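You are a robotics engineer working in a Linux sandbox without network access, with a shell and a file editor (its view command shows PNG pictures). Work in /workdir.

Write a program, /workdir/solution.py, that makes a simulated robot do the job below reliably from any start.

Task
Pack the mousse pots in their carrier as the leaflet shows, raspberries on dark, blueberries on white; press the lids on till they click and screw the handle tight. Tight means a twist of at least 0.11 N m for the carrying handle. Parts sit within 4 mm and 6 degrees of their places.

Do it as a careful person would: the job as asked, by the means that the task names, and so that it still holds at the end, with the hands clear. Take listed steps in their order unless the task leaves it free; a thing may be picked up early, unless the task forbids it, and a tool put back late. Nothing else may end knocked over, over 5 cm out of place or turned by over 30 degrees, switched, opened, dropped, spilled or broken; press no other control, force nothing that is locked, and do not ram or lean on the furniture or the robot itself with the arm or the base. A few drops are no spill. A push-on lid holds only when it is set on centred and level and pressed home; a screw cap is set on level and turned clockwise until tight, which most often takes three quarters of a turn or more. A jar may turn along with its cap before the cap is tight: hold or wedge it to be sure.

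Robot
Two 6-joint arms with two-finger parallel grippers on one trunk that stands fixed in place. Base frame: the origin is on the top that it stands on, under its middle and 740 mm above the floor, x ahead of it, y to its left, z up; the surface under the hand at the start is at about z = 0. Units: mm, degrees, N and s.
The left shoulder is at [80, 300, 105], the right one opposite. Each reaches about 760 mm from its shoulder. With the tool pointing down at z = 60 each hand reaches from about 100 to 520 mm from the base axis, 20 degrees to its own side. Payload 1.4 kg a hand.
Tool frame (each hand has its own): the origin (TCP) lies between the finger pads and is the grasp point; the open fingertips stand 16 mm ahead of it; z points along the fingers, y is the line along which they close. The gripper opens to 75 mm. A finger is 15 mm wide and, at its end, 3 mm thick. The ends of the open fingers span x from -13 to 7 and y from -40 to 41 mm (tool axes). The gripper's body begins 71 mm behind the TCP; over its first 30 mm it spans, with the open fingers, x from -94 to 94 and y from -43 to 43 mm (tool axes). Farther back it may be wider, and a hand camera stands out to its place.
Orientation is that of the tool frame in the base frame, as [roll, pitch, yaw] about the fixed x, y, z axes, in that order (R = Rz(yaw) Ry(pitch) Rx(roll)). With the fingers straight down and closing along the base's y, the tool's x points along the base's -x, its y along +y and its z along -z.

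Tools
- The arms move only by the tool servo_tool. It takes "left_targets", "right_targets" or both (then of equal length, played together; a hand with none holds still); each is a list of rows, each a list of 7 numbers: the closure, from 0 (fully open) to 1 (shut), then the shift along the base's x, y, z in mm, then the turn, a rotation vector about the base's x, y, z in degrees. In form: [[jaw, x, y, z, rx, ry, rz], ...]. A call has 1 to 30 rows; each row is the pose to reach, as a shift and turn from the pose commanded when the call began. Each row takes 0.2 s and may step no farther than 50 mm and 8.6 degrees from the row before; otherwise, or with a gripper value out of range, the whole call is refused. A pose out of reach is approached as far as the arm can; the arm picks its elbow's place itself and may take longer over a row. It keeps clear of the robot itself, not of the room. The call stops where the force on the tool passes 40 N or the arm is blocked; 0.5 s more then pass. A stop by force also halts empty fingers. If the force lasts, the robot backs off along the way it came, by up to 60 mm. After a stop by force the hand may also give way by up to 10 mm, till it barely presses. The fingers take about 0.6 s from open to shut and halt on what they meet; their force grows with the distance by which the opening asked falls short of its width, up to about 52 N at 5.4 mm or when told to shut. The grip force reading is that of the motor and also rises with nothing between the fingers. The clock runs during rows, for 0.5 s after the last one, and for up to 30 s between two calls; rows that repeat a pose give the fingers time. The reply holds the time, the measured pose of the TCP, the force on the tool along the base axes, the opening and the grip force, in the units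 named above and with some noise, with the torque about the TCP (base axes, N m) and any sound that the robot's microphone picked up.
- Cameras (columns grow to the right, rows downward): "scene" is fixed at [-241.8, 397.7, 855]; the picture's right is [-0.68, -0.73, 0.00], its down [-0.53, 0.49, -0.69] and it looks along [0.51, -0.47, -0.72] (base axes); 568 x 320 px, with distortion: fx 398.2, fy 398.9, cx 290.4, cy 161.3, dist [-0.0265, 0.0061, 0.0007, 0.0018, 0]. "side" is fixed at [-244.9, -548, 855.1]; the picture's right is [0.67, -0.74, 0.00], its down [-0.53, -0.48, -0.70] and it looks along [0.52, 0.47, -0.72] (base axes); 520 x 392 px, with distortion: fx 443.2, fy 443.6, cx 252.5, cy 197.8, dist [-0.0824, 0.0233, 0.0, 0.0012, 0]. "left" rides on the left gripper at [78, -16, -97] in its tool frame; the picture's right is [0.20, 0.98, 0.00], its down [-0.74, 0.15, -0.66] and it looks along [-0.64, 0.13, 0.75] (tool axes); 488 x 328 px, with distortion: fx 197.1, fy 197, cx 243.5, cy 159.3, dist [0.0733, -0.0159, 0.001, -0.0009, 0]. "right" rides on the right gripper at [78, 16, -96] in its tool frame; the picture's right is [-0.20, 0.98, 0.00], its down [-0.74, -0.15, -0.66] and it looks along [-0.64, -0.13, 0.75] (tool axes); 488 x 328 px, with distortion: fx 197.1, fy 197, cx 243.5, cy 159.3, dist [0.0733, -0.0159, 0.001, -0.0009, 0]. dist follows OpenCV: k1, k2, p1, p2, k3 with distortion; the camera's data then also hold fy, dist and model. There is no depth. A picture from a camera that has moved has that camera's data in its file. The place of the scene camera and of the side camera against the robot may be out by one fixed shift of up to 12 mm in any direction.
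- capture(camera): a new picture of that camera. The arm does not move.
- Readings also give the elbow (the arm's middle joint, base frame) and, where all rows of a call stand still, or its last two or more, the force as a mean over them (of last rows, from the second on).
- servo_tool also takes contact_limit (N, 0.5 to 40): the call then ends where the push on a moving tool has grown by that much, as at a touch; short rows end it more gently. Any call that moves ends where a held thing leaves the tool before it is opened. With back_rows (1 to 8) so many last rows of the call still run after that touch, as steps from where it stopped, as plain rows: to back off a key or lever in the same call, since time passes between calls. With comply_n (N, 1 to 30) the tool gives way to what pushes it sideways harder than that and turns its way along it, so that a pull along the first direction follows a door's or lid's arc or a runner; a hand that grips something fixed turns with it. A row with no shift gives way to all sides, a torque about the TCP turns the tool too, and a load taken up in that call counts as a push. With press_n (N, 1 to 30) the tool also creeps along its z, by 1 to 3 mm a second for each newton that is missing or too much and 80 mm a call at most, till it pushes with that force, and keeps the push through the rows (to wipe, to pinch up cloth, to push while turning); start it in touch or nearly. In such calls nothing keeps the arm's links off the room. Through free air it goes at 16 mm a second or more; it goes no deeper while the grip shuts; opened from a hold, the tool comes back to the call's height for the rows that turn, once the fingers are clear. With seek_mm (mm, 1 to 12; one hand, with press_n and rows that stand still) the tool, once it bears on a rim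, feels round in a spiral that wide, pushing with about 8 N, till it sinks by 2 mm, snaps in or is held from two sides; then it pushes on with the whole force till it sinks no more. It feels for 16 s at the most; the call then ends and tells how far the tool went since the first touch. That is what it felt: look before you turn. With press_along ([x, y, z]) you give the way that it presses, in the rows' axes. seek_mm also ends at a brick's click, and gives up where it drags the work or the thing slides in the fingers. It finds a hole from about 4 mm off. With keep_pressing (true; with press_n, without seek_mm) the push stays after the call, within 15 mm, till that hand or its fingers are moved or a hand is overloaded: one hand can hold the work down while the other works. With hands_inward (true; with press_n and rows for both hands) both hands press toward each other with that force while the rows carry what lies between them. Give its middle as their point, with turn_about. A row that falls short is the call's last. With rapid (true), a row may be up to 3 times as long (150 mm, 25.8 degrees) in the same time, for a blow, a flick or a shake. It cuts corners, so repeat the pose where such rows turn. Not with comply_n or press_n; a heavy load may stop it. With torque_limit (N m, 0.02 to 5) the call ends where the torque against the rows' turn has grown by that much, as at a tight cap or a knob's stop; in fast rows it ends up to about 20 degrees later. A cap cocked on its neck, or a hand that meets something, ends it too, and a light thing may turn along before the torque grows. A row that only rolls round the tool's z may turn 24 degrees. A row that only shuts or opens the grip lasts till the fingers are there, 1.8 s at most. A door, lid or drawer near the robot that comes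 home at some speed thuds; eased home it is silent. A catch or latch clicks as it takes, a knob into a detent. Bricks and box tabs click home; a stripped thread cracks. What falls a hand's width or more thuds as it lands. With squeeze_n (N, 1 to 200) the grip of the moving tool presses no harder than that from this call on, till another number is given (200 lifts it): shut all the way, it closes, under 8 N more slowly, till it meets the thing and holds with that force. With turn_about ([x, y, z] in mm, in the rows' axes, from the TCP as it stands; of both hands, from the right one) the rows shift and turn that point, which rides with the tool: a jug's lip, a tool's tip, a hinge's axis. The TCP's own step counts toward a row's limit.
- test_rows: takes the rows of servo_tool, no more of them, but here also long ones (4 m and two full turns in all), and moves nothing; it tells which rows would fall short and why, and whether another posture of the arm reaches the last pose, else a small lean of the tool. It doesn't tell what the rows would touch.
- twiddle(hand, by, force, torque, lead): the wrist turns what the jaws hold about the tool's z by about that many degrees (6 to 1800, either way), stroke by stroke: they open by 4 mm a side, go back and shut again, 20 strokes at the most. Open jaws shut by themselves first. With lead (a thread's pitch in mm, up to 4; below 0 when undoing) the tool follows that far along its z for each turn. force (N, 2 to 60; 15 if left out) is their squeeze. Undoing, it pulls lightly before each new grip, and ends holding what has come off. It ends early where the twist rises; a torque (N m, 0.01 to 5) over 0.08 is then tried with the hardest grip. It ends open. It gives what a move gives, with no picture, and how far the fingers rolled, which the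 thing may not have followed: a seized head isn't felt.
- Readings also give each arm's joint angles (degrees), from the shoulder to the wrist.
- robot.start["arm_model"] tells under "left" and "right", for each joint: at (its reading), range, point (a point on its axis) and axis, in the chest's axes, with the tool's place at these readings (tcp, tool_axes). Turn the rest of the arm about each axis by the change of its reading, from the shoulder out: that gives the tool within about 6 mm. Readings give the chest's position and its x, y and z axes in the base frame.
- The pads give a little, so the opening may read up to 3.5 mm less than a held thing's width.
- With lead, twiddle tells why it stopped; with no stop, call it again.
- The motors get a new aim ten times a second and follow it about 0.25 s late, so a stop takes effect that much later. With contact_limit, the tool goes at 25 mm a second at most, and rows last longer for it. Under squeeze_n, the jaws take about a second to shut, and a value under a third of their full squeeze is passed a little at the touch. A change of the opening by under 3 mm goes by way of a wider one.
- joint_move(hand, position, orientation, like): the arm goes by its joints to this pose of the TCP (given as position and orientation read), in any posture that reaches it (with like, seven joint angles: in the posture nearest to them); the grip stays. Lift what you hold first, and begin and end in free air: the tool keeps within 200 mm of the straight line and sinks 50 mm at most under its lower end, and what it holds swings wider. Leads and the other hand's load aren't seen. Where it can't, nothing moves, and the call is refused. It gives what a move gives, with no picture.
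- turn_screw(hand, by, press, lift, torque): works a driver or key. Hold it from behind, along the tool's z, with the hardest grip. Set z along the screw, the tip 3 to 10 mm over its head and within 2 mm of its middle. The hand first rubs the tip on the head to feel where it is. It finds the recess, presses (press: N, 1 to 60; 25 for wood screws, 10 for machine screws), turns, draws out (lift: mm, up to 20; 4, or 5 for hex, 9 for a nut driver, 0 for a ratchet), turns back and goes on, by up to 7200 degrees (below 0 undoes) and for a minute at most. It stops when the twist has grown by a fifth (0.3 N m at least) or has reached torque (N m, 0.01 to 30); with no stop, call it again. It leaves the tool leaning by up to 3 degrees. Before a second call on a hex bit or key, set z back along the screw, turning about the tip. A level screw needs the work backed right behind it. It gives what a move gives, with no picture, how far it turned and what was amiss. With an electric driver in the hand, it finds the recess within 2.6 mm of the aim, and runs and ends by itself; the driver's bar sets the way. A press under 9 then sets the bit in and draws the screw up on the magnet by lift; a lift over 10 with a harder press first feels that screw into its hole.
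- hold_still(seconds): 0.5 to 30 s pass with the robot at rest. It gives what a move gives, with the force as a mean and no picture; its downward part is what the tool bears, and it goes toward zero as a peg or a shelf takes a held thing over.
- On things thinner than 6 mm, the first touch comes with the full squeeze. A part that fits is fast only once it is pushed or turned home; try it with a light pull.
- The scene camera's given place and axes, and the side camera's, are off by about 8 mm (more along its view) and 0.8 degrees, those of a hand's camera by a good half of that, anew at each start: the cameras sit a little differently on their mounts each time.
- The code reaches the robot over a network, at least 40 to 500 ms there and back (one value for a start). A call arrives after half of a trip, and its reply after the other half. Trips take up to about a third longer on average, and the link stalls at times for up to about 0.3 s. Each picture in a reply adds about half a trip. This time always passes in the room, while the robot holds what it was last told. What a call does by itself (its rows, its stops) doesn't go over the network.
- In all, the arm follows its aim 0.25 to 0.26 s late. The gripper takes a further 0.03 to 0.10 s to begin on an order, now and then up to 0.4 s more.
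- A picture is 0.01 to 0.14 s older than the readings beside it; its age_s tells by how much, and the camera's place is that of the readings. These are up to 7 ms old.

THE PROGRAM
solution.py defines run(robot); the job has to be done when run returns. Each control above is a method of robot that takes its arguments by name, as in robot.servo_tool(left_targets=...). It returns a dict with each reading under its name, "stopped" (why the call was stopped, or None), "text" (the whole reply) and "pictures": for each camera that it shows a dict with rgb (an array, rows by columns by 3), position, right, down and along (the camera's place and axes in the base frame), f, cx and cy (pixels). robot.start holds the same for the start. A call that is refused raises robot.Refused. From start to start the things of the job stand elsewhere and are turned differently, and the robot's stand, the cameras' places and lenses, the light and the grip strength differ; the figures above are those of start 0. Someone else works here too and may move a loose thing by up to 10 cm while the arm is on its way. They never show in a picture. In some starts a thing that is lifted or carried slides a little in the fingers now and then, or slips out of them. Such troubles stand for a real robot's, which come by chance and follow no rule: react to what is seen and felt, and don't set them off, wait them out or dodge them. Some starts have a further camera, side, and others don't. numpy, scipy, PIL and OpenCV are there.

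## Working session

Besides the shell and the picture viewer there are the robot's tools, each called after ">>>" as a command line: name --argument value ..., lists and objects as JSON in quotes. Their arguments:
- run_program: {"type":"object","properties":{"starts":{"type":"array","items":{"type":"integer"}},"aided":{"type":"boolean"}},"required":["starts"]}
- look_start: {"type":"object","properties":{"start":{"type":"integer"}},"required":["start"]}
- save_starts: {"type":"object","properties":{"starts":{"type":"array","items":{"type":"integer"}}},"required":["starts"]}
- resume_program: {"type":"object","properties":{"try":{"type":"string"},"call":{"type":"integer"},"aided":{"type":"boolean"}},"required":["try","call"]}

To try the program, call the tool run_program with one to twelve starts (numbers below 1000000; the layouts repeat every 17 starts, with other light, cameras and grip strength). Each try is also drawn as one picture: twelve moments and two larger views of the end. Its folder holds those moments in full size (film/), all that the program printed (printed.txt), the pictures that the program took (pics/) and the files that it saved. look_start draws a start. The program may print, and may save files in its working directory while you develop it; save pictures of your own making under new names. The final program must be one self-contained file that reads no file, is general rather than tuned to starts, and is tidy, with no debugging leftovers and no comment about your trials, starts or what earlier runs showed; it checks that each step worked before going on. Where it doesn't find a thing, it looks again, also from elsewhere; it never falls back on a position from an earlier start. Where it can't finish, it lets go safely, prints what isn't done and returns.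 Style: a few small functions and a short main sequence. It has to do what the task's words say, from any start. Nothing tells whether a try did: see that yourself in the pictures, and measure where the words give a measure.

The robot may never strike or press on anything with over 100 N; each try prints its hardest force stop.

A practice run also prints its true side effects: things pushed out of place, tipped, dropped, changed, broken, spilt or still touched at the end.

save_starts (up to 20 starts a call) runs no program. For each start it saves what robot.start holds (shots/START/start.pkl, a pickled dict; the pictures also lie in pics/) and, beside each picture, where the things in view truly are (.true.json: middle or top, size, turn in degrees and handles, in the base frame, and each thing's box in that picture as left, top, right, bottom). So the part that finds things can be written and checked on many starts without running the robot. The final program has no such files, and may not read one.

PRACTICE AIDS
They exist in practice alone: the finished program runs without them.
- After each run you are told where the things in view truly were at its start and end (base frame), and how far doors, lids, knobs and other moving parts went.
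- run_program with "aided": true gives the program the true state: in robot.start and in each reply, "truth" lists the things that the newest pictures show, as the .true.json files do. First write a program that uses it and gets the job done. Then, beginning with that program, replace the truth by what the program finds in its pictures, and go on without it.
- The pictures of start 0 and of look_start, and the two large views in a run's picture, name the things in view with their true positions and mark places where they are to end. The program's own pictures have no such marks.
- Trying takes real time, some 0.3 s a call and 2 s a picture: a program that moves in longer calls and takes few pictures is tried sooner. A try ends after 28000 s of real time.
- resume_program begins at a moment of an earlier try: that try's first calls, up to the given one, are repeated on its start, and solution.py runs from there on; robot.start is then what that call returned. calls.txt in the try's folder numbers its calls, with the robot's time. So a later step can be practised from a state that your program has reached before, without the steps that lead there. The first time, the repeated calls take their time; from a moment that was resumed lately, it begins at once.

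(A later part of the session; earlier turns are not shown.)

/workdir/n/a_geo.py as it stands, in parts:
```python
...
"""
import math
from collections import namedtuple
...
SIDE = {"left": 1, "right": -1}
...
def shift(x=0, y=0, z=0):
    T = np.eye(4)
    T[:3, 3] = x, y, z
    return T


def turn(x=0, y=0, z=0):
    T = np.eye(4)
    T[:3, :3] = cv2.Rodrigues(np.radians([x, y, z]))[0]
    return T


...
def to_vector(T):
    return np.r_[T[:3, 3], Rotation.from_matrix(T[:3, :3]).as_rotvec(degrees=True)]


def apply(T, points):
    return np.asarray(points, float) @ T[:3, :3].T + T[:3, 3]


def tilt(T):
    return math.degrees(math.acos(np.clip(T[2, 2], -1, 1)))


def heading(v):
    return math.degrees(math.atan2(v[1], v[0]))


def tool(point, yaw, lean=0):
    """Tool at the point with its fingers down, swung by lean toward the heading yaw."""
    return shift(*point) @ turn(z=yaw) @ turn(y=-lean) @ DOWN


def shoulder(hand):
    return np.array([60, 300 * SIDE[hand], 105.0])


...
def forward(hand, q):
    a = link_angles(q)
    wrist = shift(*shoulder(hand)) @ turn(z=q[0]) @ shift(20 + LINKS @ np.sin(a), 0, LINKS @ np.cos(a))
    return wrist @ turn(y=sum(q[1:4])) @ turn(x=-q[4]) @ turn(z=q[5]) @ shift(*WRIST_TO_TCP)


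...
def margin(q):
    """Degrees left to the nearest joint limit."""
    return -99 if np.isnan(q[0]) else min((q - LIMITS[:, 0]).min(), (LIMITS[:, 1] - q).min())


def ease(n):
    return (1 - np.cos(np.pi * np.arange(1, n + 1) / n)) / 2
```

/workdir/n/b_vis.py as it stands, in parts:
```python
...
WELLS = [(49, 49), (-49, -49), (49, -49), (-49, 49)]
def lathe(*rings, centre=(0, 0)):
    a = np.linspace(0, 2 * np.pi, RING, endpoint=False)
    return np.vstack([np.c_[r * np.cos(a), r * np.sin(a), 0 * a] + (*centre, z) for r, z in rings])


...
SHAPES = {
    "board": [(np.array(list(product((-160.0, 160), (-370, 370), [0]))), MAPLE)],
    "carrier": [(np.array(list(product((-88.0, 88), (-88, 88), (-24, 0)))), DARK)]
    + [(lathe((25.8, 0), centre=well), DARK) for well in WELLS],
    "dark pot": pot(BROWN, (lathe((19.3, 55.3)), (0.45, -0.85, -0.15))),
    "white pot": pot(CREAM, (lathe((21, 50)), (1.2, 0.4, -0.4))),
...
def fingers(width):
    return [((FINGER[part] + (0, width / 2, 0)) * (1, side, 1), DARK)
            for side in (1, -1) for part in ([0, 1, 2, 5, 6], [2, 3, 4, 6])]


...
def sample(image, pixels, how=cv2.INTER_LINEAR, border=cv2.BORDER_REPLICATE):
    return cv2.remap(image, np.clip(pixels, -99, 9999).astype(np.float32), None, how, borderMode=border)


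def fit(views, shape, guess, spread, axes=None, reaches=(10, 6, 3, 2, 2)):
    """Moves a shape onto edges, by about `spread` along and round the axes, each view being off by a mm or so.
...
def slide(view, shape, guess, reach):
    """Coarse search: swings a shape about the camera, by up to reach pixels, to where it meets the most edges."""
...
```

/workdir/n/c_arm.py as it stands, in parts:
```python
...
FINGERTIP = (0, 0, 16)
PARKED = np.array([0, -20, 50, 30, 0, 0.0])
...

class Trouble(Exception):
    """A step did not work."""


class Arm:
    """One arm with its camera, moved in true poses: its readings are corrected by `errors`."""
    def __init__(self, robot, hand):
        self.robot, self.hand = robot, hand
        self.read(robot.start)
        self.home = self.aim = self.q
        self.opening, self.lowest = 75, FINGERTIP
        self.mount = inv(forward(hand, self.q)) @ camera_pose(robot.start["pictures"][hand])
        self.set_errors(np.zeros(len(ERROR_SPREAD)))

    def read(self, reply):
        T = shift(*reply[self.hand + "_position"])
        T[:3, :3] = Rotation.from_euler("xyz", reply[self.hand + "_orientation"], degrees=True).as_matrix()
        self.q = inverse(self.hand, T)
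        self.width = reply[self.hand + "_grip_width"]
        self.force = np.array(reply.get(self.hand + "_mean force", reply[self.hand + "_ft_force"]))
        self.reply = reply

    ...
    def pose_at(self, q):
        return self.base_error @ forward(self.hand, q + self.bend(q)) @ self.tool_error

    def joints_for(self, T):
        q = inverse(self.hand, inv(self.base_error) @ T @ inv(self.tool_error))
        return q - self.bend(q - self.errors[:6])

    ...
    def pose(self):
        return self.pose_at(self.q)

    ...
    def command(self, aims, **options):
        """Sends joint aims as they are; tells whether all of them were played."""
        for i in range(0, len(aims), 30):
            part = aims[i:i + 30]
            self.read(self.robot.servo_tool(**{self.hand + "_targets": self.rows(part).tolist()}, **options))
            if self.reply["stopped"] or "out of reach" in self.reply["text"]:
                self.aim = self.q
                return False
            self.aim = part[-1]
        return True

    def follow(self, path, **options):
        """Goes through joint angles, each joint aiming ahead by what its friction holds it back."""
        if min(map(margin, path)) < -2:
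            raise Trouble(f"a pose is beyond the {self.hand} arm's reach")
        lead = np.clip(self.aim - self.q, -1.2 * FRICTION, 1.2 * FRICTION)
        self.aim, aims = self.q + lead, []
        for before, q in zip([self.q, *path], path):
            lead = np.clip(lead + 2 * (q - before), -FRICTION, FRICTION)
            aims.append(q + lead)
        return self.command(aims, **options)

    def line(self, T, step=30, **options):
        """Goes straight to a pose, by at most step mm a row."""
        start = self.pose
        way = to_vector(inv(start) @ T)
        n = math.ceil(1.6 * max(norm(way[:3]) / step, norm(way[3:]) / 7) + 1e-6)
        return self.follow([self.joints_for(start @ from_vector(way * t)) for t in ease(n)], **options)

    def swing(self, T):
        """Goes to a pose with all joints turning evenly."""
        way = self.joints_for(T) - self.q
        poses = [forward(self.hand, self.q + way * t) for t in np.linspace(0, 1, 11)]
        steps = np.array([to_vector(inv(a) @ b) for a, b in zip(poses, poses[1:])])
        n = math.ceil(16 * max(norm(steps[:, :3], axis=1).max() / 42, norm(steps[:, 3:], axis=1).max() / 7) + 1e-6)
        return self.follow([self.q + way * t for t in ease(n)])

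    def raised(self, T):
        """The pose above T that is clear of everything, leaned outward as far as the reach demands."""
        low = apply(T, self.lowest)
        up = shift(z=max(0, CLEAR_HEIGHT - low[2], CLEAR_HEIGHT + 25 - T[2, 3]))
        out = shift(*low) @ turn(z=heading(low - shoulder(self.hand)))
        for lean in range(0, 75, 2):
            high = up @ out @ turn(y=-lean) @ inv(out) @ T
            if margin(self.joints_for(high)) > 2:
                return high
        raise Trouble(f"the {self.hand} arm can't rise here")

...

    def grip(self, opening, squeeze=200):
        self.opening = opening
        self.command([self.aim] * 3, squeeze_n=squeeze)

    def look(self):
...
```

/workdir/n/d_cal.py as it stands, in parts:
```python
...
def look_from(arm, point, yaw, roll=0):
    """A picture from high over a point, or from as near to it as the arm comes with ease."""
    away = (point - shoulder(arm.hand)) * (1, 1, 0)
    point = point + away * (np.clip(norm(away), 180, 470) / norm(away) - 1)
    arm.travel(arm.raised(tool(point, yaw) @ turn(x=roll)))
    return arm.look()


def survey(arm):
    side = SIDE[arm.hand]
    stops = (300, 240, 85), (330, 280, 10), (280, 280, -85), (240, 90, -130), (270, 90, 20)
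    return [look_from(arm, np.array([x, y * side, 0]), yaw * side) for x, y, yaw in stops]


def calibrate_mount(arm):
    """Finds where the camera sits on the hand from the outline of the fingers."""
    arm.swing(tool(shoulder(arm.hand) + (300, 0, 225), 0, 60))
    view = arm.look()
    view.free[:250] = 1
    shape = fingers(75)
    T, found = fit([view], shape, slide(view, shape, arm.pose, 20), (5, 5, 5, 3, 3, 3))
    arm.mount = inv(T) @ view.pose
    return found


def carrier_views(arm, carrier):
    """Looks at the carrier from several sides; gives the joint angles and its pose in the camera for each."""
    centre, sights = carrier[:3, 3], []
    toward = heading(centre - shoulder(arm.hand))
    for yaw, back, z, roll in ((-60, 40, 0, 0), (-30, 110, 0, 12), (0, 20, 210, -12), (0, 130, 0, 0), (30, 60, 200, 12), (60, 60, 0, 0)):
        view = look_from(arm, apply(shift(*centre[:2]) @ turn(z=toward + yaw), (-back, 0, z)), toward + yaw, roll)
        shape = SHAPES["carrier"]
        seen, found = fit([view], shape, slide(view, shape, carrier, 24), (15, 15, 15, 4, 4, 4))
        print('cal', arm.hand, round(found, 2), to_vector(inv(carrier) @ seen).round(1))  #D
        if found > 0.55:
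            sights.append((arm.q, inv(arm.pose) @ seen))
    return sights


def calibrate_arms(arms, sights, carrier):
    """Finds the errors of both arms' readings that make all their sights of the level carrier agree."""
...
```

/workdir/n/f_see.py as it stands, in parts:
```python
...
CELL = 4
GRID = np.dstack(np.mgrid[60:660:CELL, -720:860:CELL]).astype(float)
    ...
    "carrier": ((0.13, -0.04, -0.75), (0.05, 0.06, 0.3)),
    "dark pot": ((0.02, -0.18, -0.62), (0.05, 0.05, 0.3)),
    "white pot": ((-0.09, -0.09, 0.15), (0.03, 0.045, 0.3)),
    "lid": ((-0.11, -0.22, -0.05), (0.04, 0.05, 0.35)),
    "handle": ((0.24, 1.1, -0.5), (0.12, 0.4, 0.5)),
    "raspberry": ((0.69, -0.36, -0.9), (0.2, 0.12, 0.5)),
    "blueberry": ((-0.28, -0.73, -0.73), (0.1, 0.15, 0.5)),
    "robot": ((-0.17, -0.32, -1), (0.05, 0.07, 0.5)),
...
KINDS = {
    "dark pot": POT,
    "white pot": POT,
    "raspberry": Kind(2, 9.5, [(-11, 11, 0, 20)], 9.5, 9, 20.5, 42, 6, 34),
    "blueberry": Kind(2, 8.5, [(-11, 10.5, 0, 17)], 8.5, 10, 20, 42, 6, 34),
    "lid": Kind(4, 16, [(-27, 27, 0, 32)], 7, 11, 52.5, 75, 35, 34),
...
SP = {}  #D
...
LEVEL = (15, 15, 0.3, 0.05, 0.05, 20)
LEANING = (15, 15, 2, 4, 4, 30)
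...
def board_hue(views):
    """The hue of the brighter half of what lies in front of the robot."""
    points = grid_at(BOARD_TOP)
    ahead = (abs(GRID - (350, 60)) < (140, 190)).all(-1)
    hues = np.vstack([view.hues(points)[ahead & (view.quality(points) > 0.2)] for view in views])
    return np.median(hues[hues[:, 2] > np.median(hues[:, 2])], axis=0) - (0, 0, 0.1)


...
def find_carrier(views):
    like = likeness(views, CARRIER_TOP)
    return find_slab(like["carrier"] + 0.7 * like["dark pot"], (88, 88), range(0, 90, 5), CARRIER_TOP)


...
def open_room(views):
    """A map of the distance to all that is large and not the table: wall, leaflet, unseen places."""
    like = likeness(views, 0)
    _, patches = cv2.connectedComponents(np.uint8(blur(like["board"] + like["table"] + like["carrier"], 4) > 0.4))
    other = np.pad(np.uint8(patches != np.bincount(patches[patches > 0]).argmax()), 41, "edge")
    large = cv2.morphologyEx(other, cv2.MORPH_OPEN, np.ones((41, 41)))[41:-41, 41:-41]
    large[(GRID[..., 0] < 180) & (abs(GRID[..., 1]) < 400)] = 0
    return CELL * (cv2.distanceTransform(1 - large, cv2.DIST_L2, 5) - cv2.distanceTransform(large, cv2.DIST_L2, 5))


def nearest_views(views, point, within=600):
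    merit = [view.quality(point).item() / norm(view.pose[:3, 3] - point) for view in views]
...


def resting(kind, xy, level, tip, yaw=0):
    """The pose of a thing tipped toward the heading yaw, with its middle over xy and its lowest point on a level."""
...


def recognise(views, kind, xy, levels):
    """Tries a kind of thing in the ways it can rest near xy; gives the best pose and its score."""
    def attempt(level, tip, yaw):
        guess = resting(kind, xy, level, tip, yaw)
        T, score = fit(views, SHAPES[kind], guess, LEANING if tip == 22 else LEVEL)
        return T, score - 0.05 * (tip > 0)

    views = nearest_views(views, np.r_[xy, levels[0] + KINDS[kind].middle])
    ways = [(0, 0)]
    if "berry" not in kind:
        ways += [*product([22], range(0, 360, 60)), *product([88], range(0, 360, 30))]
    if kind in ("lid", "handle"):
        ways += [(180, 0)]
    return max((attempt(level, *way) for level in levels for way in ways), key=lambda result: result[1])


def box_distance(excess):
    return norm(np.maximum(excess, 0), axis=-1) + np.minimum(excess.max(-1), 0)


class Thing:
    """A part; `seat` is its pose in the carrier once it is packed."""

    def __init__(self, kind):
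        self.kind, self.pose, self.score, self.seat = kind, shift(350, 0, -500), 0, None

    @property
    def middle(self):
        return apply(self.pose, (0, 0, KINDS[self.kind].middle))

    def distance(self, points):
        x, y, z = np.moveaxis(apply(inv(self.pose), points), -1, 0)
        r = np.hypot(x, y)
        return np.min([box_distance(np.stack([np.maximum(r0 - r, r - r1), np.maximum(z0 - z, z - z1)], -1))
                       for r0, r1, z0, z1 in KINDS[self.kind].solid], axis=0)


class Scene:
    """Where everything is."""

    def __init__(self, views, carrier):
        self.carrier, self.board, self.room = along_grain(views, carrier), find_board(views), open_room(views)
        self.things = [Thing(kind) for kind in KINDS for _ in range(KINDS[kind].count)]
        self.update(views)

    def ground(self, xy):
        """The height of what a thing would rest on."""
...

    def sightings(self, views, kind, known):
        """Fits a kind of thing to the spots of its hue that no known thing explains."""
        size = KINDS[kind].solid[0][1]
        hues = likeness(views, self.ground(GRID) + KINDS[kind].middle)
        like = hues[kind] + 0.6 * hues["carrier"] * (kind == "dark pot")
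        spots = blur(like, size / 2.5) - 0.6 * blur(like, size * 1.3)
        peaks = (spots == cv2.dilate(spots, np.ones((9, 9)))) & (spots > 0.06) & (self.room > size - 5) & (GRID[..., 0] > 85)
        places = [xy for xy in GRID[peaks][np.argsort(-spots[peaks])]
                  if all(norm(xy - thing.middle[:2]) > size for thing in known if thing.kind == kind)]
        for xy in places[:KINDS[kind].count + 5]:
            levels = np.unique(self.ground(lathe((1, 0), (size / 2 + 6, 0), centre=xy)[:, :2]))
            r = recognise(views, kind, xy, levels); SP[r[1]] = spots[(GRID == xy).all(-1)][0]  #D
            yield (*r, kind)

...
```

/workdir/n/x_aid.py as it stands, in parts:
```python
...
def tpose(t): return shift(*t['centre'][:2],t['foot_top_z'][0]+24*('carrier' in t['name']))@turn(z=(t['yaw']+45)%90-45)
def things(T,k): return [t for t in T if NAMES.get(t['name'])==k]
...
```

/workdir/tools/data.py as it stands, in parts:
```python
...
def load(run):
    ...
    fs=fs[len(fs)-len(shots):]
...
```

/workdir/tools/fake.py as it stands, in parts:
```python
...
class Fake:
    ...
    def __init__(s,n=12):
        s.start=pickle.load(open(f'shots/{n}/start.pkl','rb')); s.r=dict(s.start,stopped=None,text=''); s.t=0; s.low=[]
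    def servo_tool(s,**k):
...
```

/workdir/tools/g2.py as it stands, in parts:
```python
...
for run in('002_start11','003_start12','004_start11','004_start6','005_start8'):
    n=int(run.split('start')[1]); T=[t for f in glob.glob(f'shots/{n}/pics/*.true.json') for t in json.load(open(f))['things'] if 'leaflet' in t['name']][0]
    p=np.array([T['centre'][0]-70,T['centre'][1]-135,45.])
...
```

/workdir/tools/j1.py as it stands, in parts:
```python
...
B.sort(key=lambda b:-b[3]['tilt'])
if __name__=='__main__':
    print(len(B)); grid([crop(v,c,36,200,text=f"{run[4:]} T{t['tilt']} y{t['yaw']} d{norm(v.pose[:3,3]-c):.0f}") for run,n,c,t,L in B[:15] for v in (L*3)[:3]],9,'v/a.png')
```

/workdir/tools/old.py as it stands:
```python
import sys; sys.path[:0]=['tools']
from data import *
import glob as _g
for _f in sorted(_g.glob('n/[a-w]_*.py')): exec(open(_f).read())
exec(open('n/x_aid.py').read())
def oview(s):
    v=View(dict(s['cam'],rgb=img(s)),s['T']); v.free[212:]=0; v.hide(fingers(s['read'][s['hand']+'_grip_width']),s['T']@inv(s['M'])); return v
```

```bash
cd /workdir && python3 - <<'E'
s=open('n/c_arm.py').read()
s=s.replace('''class Trouble(Exception):
    """A step did not work."""
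''','''HOVER = 45


class Trouble(Exception):
    """A step did not work."""


def hand_balls(opening):
    """Centres and radii of balls that cover the fingers, the gripper's body, the camera and the wrist."""
    edges = [[(6, 2, 14, 0), (5, 6, -14, 3), (3, 19, -49, 6), (3, 19, -66, 6)],
             [(-6, 2, 13.5, 0), (-22, 4, -8, 3), (-37, 6, -29, 6), (-68, 12, -68, 12)]]
    finger = np.vstack([np.linspace(a, b, 4, endpoint=False) for edge in edges for a, b in zip(edge, edge[1:])])
    body = list(product((-74, -41, -8), range(-81, 82, 27), [-84], [20]))
    rest = [(78, 16, -97, 25), (78, -16, -97, 25), (40, 0, -105, 22), (-44, 0, -125, 45), (-44, 0, -170, 50)]
    balls = np.vstack([(finger + (0, opening / 2, 0, 0)) * (1, side, 1, 1) for side in (1, -1)] + [body, rest])
    return balls[:, :3], balls[:, 3]


def lifted(T, height=HOVER):
    """A tool pose moved upward, along the faces of the fingers."""
    up = (0, 0, 1) - T[2, 1] * T[:3, 1]
    return shift(*up * height / norm(up)) @ T
''').replace('as high\n\n\nHOVER','as high\nHOVER')
s=s.replace('''        self.robot, self.hand = robot, hand
''','''        self.robot, self.hand, self.snaps = robot, hand, 0
''').replace('''        self.opening, self.lowest = 75, FINGERTIP
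''','''        self.opening, self.lowest, self.held, self.barred = 75, FINGERTIP, None, []
        self.scene = self.other = self.board_hue = None
''').replace('''        self.force = np.array(reply.get(self.hand + "_mean force", reply[self.hand + "_ft_force"]))
''','''        self.snaps += "snap" in reply.get("heard", "")
''')
s=s.replace('''            if self.reply["stopped"] or''','''            if self.held:
                self.check_hold()
            if self.reply["stopped"] or''')
s=s.replace('''    def follow(''','''    def check_hold(self):
        thing, in_hand, width = self.held
        thing.pose = self.pose @ in_hand
        if self.width < 0.6 * width:
            self.aim, self.held, self.lowest, thing.score = self.q, None, FINGERTIP, 0
            raise Trouble(f"the {thing.kind} slipped out of the fingers")

    def follow(''')
a=s.index('    def swing('); b=s.index('    def raised(')
s=s[:a]+'''    def swing(self, q):
        """Goes to joint angles with all joints turning evenly."""
        poses = [forward(self.hand, stop) for stop in np.linspace(self.q, q, 11)]
        steps = np.array([to_vector(inv(a) @ b) for a, b in zip(poses, poses[1:])])
        n = math.ceil(16 * max(norm(steps[:, :3], axis=1).max() / 42, norm(steps[:, 3:], axis=1).max() / 7) + 1e-6)
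        self.follow([self.q + (q - self.q) * t for t in ease(n)])
        if abs(self.q - q).max() > 5:
            raise Trouble(f"the {self.hand} arm was held up on its way")

'''+s[b:]
a=s.index('        raise Trouble(f"the {self.hand} arm can\'t rise here")'); b=s.index('    def grip(')
s=s[:a]+'''        return T

    def gaps(self, poses, opening, without=None):
        """For each pose, how far each ball of the hand stays from everything."""
        centres, radii = hand_balls(opening)
        return self.scene.clearance(np.array([apply(T, centres) for T in poses]), without) - radii

    def route(self, T):
        """The stops on the way to T and the way's least gap: straight if short, else over all, away from the wall."""
        up, over, end = (self.joints_for(stop) for stop in (self.raised(self.pose), self.raised(T), T))
        if not self.scene:
            return [up, over, end], 15
        inward = np.eye(6)[0] * -SIDE[self.hand]
        routes = [[up, up + swerve * inward, over + swerve * inward, over, end] for swerve in (0, 15, 30)]
        if not self.held and norm((self.pose - T)[:2, 3]) < 120:
            routes.insert(0, [end])
        gaps = [min(self.gaps(map(self.pose_at, between([self.q, *stops], 10)), 75).min(), 15) for stops in routes]
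        return routes[np.argmax(gaps)], max(gaps)

    def reaches(self, *poses):
        """Whether the way through these poses is clear, of the robot itself too."""
        ends = [self.joints_for(T) for T in poses]
        if any(abs(ends[-1] - q).max() < 6 for q in self.barred):
            return False
        stops, gap = self.route(poses[0])
        rows = self.rows(between([self.q, *stops, *ends[1:]], 5)).tolist()
        if gap > 0 and "fall short" not in self.robot.test_rows(**{self.hand + "_targets": rows})["text"]:
            return True
        self.barred.append(ends[-1])
        return False

    def travel(self, T):
        for stop in self.route(T)[0]:
            if abs(stop - self.q).max() > 2:
                self.swing(stop)

    def park(self):
        if abs(self.q - PARKED).max() > 10:
            self.travel(self.pose_at(PARKED))

    def visit(self, T):
        self.other.park()
        self.travel(T)
        self.barred = []

    def settle(self, T):
        for _ in range(5):
            if not 0.7 < norm((self.pose - T)[:3, 3] * (1, 1, 0.4)) < 10:
                break
            self.follow([self.joints_for(T)] * 2)

    def feel(self, T, limit=8):
        """Creeps to a pose; tells how far short of it the hand was held up."""
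        for _ in range(3):
            if self.line(T, 6, contact_limit=limit):
                break
        return norm((self.pose - T)[:3, 3])

'''+s[b:]
open('n/c_arm.py','w').write(s)
s=open('n/a_geo.py').read()
s=s.replace('''def ease(''','''def between(stops, n):
    return np.vstack([np.linspace(a, b, n + 1)[1:] for a, b in zip(stops, stops[1:])])


def ease(''').replace('import math','import heapq\nimport math')
open('n/a_geo.py','w').write(s)
s=open('n/d_cal.py').read()
s=s.replace('''    arm.swing(tool(shoulder(arm.hand) + (300, 0, 225), 0, 60))''','''    arm.travel(tool(shoulder(arm.hand) + (300, 0, 225), 0, 60))''')
s=s.replace('''    T, found = fit([view], shape, slide(view, shape, arm.pose, 20), (5, 5, 5, 3, 3, 3))
    arm.mount = inv(T) @ view.pose
    return found
''','''    guess = slide(view, shape, arm.pose, 20)
    arm.mount = inv(fit([view], shape, guess, (12, 12, 12, 7, 7, 7), guess, (12, 8, 5, 3, 2, 2))[0]) @ view.pose
''').replace('(15, 15, 15, 4, 4, 4))','(40, 40, 40, 10, 10, 10), None, (12, 8, 5, 3, 2, 2))')
s=s.replace('''            sights.append((arm.q, inv(arm.pose) @ seen))
    return sights
''','''            sights.append((arm.q, inv(arm.pose) @ seen))
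        views.append(view)
    return sights
''').replace('def carrier_views(arm, carrier):','def carrier_views(arm, carrier, views):')
s=s.replace("    arm.travel(arm.raised(tool(point","    arm.visit(arm.raised(tool(point")
s+='''def get_bearings(arms):
    """Looks over the table with both hands, calibrates them on the carrier, and gives the scene."""
    views = []
    for arm in arms:
        arm.line(arm.raised(arm.pose), 15)
        calibrate_mount(arm)
    for arm in arms:
        views += survey(arm)
        arm.board_hue = board_hue([view for view in views if view.arm is arm])
    carrier = find_carrier(views)
    sights = {arm: carrier_views(arm, carrier, views) for arm in arms[::-1]}
    if min(map(len, sights.values())) < 3:
        raise Trouble("the carrier can't be found")
    carrier = calibrate_arms(arms, sights, carrier)
    for view in views:
        view.pose = view.arm.pose_at(view.q) @ view.arm.mount
    scene = arms[0].scene = arms[1].scene = Scene(views, carrier)
    return scene


'''
import os; os.remove('n/d_cal.py'); open('n/g_cal.py','w').write(s)
s=open('n/f_see.py').read()
s=s.replace('''    large[(GRID[..., 0] < 180) & (abs(GRID[..., 1]) < 400)] = 0
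''','''    large[:42] = large[42]  # the strip along the robot is partly hidden by it
''')
a=s.index('def recognise('); b=s.index('def box_distance')
s=s[:a]+'''def recognise(views, kind, xy, levels):
    """Tries a kind of thing in the ways it can rest near xy; gives the best pose and its score."""
    def attempt(level, tip, yaw):
        T, score = fit(views, SHAPES[kind], resting(kind, xy, level, tip, yaw), LEANING if tip == 22 else LEVEL)
        return T, score - 0.05 * (tip > 0) - 0.1 * (tip == 22 and (len(levels) == 1 or tilt(T) < 12))

    views = nearest_views(views, np.r_[xy, levels[0] + KINDS[kind].middle])
    ways = [(0, 0)]
    if "berry" not in kind:
        ways += [*product([22], range(0, 360, 60)), *product([88], range(0, 360, 30))]
    if kind in ("lid", "handle"):
        ways += [(180, 0)]
    return max((attempt(level, *way) for level in levels for way in ways), key=lambda result: result[1])


'''+s[b:]
s=s.replace('''class Thing:''','''def ring_distance(points, rings):
    r, z = norm(points[..., :2], axis=-1), points[..., 2]
    return np.min([box_distance(np.stack([np.maximum(r0 - r, r - r1), np.maximum(z0 - z, z - z1)], -1))
                   for r0, r1, z0, z1 in rings], axis=0)


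class Thing:''')
a=s.index('        x, y, z = np.moveaxis(apply(inv(self.pose)'); b=s.index('class Scene')
s=s[:a]+'''        return ring_distance(apply(inv(self.pose), points), KINDS[self.kind].solid)


'''+s[b:]
s=s.replace('''    def sightings(''','''    def levels(self, kind, xy):
        return np.unique(self.ground(lathe((1, 0), (KINDS[kind].solid[0][1] + 8, 0), centre=xy)[:, :2]))

    def clearance(self, points, without=None):
        """The distance of points from the table and all that stands on it; the leaflet leans back."""
        cells = (points[..., :2] - points[..., 2:] * (0.4, 0) - GRID[0, 0]) / CELL
        by_base = np.concatenate([points[..., :1] - 60, abs(points[..., 1:2]) - 300, points[..., 2:]], -1)
        return np.min([points[..., 2], sample(self.room, cells[..., ::-1]) - 5,
                       box_distance(abs(apply(inv(self.board), points) + (0, 0, 15)) - (161, 371, 15)),
                       box_distance(abs(apply(inv(self.carrier), points) + (0, 0, 39)) - (89, 89, 39)),
                       box_distance(abs(by_base) - (40, 100, 20)), ring_distance(by_base, [(-45, 45, 0, 130)]),
                       ring_distance(points, [(-30, 30, 0, 900)]),
                       *(thing.distance(points) for thing in self.things if thing is not without)], axis=0)

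    def sightings(''')
s=s.replace('''            levels = np.unique(self.ground(lathe((1, 0), (size / 2 + 6, 0), centre=xy)[:, :2]))
''','').replace('recognise(views, kind, xy, levels); SP','recognise(views, kind, xy, self.levels(kind, xy)); SP')
s=s.replace('(GRID[..., 0] > 85)','(GRID[..., 0] > 85 + 30 * (abs(abs(GRID[..., 1]) - 300) < 110))')
open('n/f_see.py','w').write(s)
E
cat > n/h_plan.py <<'E'
# ---------------------------------------------------------------- planning

Move = namedtuple("Move", "arm grasp goal final")  # grasp: the tool in the thing's frame; goal: the thing's new pose
SPINS = [turn(z=yaw) for yaw in range(0, 360, 10)]


def efforts(arm, poses, opening, without=None, rise=HOVER):
    """How awkward each pose is for a hand; infinite where it is out of reach or hemmed in."""
    costs = np.full(len(poses), np.inf)
    for i, T in enumerate(poses):
        if T[2, 2] < -0.3 and abs(T[2, 1]) < 0.5:
            q = arm.joints_for(T)
            slack = min(margin(q), margin(arm.joints_for(lifted(T, rise))), q[2] - 25)
            if slack > 2:
                slant = 10 * (1 + T[2, :3] @ (0.26, 0, 0.97))
                costs[i] = 2 / slack + slant + (q[4] / 45) ** 2 + (q[5] / 75) ** 2 + (45 / q[2]) ** 4
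    within = np.flatnonzero(costs < np.inf)
    if len(within):
        gaps = arm.gaps([poses[i] for i in within], opening, without)
        costs[within] += np.where(gaps.min(1) > 0, 0.3 * np.exp(-abs(gaps) / 6).sum(1), np.inf)
    return costs


def cheapest(costs, n):
    return [i for i in np.argsort(costs)[:n] if costs[i] < np.inf]


def look_at(arms, point, height, before=()):
    """A picture of a point with the TCP at a height, from another side than the views before; None if there is none."""
    poses = []
    for yaw, lean in product(range(0, 360, 15), (-20, -10, 0, 10, 20, 30, 45)):
        T = tool((0, 0, height), yaw, lean)
        eye, ray = apply(T, (78, 0, -97)), (T @ turn(y=lean / 5 - 24))[:3, 2]
        poses.append(shift(*(point - eye - ray * (point[2] - eye[2]) / ray[2])) @ T)
    eyes = np.array([apply(T, (78, 0, -97)) for T in poses])
    again = sum(5 * np.exp(-norm(eyes - view.pose[:3, 3], axis=1) ** 2 / 70**2) for view in before)
    costs = np.concatenate([efforts(arm, poses, 75, rise=0) + again + norm(eyes - point, axis=1) / 60
                            + (abs(arm.q - PARKED).max() < 10) for arm in arms])
    for i in cheapest(costs, 60):
        arm, T = arms[i // len(poses)], poses[i % len(poses)]
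        if arm.reaches(T):
            arm.opening = 75
            arm.visit(T)
            return arm.look()


def free_spots(scene):
    """The roomiest level spot of each part of the board, with its distance from all things."""
    points = apply(scene.board, np.dstack([*np.mgrid[-125:126:14, -335:336:12], np.zeros((18, 56))]))
    room = np.minimum(box_distance(abs(apply(inv(scene.carrier), points)[..., :2]) - 88), 100)
    for thing in scene.things:
        room = np.minimum(room, thing.distance(points))
    parts = [np.s_[i:i + 9, j:j + 8] for i in (0, 9) for j in range(0, 56, 8)]
    return [(points[part].reshape(-1, 3)[room[part].argmax()], room[part].max()) for part in parts if room[part].max() > 50]


def goals(scene, thing, seat):
    """Where a thing may go, as (place, attitude, penalty): its seat, or a free spot to be gripped anew from."""
    yield scene.carrier @ seat, np.eye(4), 0
    tips = {"handle": [0], "lid": [0, 12, 24, 90], "dark pot": [0, 12, 24, 88], "white pot": [0, 12, 24, 88]}
    nearer = shoulder("left" if scene.carrier[1, 3] > 0 else "right")
    for (point, room), tip in product(free_spots(scene), tips.get(thing.kind, range(0, 181, 12))):
        detour = max(norm(point - nearer) - 430, 0) / 30 + norm(point - thing.middle) / 300 + (100 - room) / 40
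        for signed in {tip, -tip}:
            yield shift(*point), resting(thing.kind, (0, 0), 0, signed), 7 + detour + tip / 6


def plan(scene, arms, thing, seat, rng):
    """The easiest way to grip a thing and set it down, tried in the order of the effort known so far."""
    kind, places, queue, puts = KINDS[thing.kind], list(goals(scene, thing, seat)), [], {}
    for a, lean in product(range(2), range(-180, 180, 5)):
        grasp = tool((0, 0, kind.grip), 0, lean) @ shift(z=-kind.depth)
        costs = efforts(arms[a], [thing.pose @ spin @ grasp for spin in SPINS], kind.opening, thing) + rng(len(SPINS))
        queue += [(costs[i] + place[2], a, lean, p, i, -1, grasp) for i in cheapest(costs, 8) for p, place in enumerate(places)]
    heapq.heapify(queue)
    while queue:
        cost, a, lean, p, i, j, grasp = heapq.heappop(queue)
        arm, (place, attitude, _) = arms[a], places[p]
        if j < 0:
            if (a, lean, p) not in puts:
                puts[a, lean, p] = efforts(arm, [place @ spin @ attitude @ grasp for spin in SPINS], kind.width + 12, thing)
            for j in cheapest(puts[a, lean, p], 8):
                heapq.heappush(queue, (cost + puts[a, lean, p][j], a, lean, p, i, j, grasp))
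            continue
        move = Move(arm, SPINS[i] @ grasp, place @ SPINS[j] @ attitude @ inv(SPINS[i]), p == 0)
        if all(arm.reaches(lifted(T @ move.grasp), T @ move.grasp) for T in (thing.pose, move.goal)):
            print(f' plan {arm.hand} cost {cost:.1f} lean {lean} goal {move.goal[:3,3].round()} tip {tilt(attitude):.0f} n {len(puts)}', *[arm.joints_for(T @ move.grasp).round() for T in (thing.pose, move.goal)])  #D
            return move
    raise Trouble(f"there is no way to grip the {thing.kind}")


E
grep -h -o "heard[^|]*" runs/01[0-3]*/printed.txt | sort | uniq -c; python3 - <<'E'
import pickle
print([k for k in pickle.load(open('/workdir/shots/3/start.pkl','rb'))])
E
cat > tools/j3.py <<'E'
from ds import *
import sys,time,json
from multiprocessing import Pool
cv2.setNumThreads(1)
class R:
    def __init__(s,n): s.start=pickle.load(open(f'shots/{n}/start.pkl','rb'))
    def test_rows(s,**k): return {'text':''}
def layout(n):
    T={}
    for f in glob.glob(f'shots/{n}/pics/*.true.json'):
        for t in json.load(open(f))['things']: T[(t['name'],tuple(t['centre']))]=t
    T=list(T.values()); sc=Scene.__new__(Scene); sc.carrier=tpose(things(T,'carrier')[0]); B=[t for t in T if 'board' in t['name']][0]; LF=[t for t in T if 'leaflet' in t['name']][0]['centre']
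    sc.board=shift(*B['centre'][:2],15)@turn(z=B['yaw']+90); large=np.uint8((abs(GRID[...,1]-B['centre'][1])>540)|((GRID[...,0]>LF[0]-96)&(abs(GRID[...,1]-LF[1])<210+.3*(GRID[...,0]-540))))
    sc.room=CELL*(cv2.distanceTransform(1-large,cv2.DIST_L2,5)-cv2.distanceTransform(large,cv2.DIST_L2,5)); sc.things=[]
    for k in KINDS:
        for t in things(T,k):
            th=Thing(k); c=apply(inv(sc.board),t['centre']); e=abs(c[:2])-(160,370); h=heading(sc.board[:3,:2]@(np.sign(c[:2])*(e==e.max())))
            if k=='handle' and t['tilt']>50: h=-62
            th.pose=shift(*t['centre'])@turn(z=h)@turn(y=t['tilt'])@shift(z=-t['size'][2]/2); th.score=1; sc.things.append(th)
    arms=[Arm(R(n),h) for h in SIDE]
    for a in arms: a.scene=sc; a.q=a.aim=PARKED
    return sc,arms
def one(n):
    import io,contextlib
    sc,arms=layout(n); o=io.StringIO(); W=WELLS
    with contextlib.redirect_stdout(o):
        for k,ws in(('dark pot',W[2:]),('white pot',W[:2]),('raspberry',W[2:]),('blueberry',W[:2]),('lid',W),('handle',[(0,0)])):
            for th,w in zip([t for t in sc.things if t.kind==k],ws):
                for i in range(5):
                    print(n,k[:5],th.middle.round(),'T%.0f'%tilt(th.pose),end=''); t0=time.time()
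                    try: m=plan(sc,arms,th,shift(*w,KINDS[k].seat),np.zeros)
                    except Trouble as e: print(' NO WAY'); th.pose=sc.carrier@shift(*w,KINDS[k].seat); break
                    th.pose=m.goal if tilt(m.goal)>30 or m.final else resting(k,m.goal[:2,3],15,0)
                    if time.time()-t0>8: print('   slow',round(time.time()-t0))
                    if m.final: break
    import re
    return [l for l in o.getvalue().split('\n') if l and ('cost' not in l or float(re.search(r'cost ([\d.]+)',l)[1])>7.5)]
if __name__=='__main__':
    for L in Pool(2).map(one,[int(x) for x in sys.argv[1:]] or range(17)): print('\n'.join(' '.join(l.replace('. ',' ').replace('.]',']').split()) for l in L))
E
export OMP_NUM_THREADS=1 OPENBLAS_NUM_THREADS=1; time python3 tools/j3.py
```

```text
      2 heard: snap
      1 heard: snap 
['stopped', 'text', 'time_s', 'left_position', 'left_orientation', 'left_ft_force', 'left_torque', 'left_grip_width', 'left_gripper_force', 'left_joint angles', 'left_elbow', 'right_position', 'right_orientation', 'right_ft_force', 'right_torque', 'right_grip_width', 'right_gripper_force', 'right_joint angles', 'right_elbow', 'chest position', 'chest axes', 'pictures', 'arm_model']
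0 white [116 149 26] T88 plan right cost 10.3 lean 50 goal [284 -89 23] tip 0 n 102 [103 44 81 55 -39 -75] [ 46 -23 148 5 -7 6]

2 dark [142 164 26] T88 plan left cost 8.7 lean 65 goal [ 194 -169 23] tip 0 n 63 [-104 -11 147 60 20 76] [-79 16 124 -23 18 -9]
2 white [169 257 34] T22 plan right cost 9.3 lean -30 goal [ 179 -266 23] tip 0 n 25 [ 73 51 53 58 7 111] [-26 -8 138 74 20 39]
2 blueb [317 258 24] T0 plan left cost 9.4 lean 15 goal [233 75 15] tip 0 n 60 [ -9 -4 129 40 -0 1] [-52 1 124 40 1 -2]
2 blueb [279 345 9] T180 plan left cost 32.5 lean 160 goal [228 81 28] tip 108 n 3746 [ 8 24 108 68 3 8] [-54 -29 162 -5 3 -2]
2 blueb [233 75 25] T108 plan left cost 20.6 lean 95 goal [313 -4 19] tip 48 n 3862 [-52 28 94 71 -0 -2] [-50 4 133 -5 0 -0]
2 blueb [317 -9 25] T48 plan right cost 8.2 lean 25 goal [ 179 -266 73] tip 0 n 45 [32 28 97 53 24 74] [ 2 -44 139 71 21 -56]


5 white [196 676 26] T88 plan left cost 23.2 lean 105 goal [207 403 40] tip 88 n 504 [ 71 28 91 45 6 -19] [ 36 -14 136 42 1 -4]
5 white [228 421 41] T88 plan left cost 14.6 lean 70 goal [363 407 20] tip 12 n 738 [ 37 19 108 71 -1 -3] [ 19 -20 153 -12 1 -0]
5 lid [556 -39 16] T0 NO WAY
6 blueb [178 150 10] T111 plan left cost 23.0 lean -70 goal [234 355 19] tip 48 n 3588 [-77 -25 152 42 40 -73] [ 18 15 117 70 -1 -1]
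slow 8
6 blueb [228 353 25] T48 plan left cost 14.0 lean -30 goal [342 364 16] tip 12 n 248 [ 10 -27 146 44 8 -1] [ 3 29 95 71 10 31]

8 white [558 209 26] T88 plan left cost 24.9 lean 110 goal [196 141 40] tip 88 n 334 [-11 50 56 53 5 -13] [-50 -12 135 35 -0 0]
8 white [214 119 41] T88 plan right cost 13.4 lean 60 goal [376 -41 23] tip 0 n 573 [ 53 30 95 48 27 105] [ 57 33 86 68 -60 97]
8 blueb [353 297 10] T112 plan left cost 22.4 lean 95 goal [211 100 19] tip 48 n 2050 [ 17 15 118 52 -16 -75] [-55 -35 160 7 3 -3]
8 blueb [215 95 25] T48 plan right cost 8.5 lean 25 goal [ 284 -143 73] tip 0 n 31 [ 54 28 98 48 22 105] [ 35 -14 125 43 -1 2]
9 white [131 192 26] T88 plan left cost 21.9 lean -80 goal [274 208 25] tip 24 n 958 [-61 -21 144 62 12 -61] [ 9 23 123 71 -46 -45]
9 raspb [182 305 10] T0 NO WAY
9 blueb [265 423 10] T72 plan left cost 15.2 lean 55 goal [352 281 16] tip 12 n 376 [ 47 16 116 60 -12 -42] [ -5 -19 151 6 4 -4]
9 blueb [166 357 9] T180 plan left cost 33.5 lean 150 goal [346 281 28] tip 108 n 2368 [ 70 1 143 60 -19 -36] [ -5 -19 149 7 3 -4]
9 blueb [354 281 25] T108 plan left cost 20.7 lean 95 goal [432 364 19] tip 48 n 1280 [-3 30 91 72 -1 -3] [ 10 0 137 -5 0 -0]
9 blueb [438 365 25] T48 plan left cost 11.9 lean 45 goal [354 281 15] tip 0 n 189 [10 40 71 72 -0 -0] [ -5 -21 153 3 4 -4]
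10 dark [135 56 26] T88 plan left cost 21.3 lean -70 goal [255 98 25] tip 24 n 1387 [-77 -11 138 39 15 -75] [-70 27 107 74 39 50]
11 raspb [146 120 10] T90 plan left cost 19.6 lean 70 goal [253 123 18] tip 24 n 4126 [-95 -12 146 47 20 85] [-44 -31 158 7 3 -3]
slow 11


14 white [122 97 26] T88 plan right cost 12.8 lean -55 goal [ 221 -105 23] tip 0 n 291 [ 91 32 87 63 -33 94] [ 88 13 132 56 -52 -64]
14 blueb [521 180 10] T72 plan left cost 21.8 lean 80 goal [331 96 17] tip 36 n 350 [-11 51 54 65 -9 -7] [-36 -7 142 1 -3 3]

16 white [131 48 26] T88 plan right cost 25.7 lean 100 goal [ 204 -381 40] tip 88 n 1418 [ 82 21 101 60 12 -98] [-30 -13 134 46 -0 0]
real	1m39.936s
user	3m4.169s
sys	0m0.214s
```

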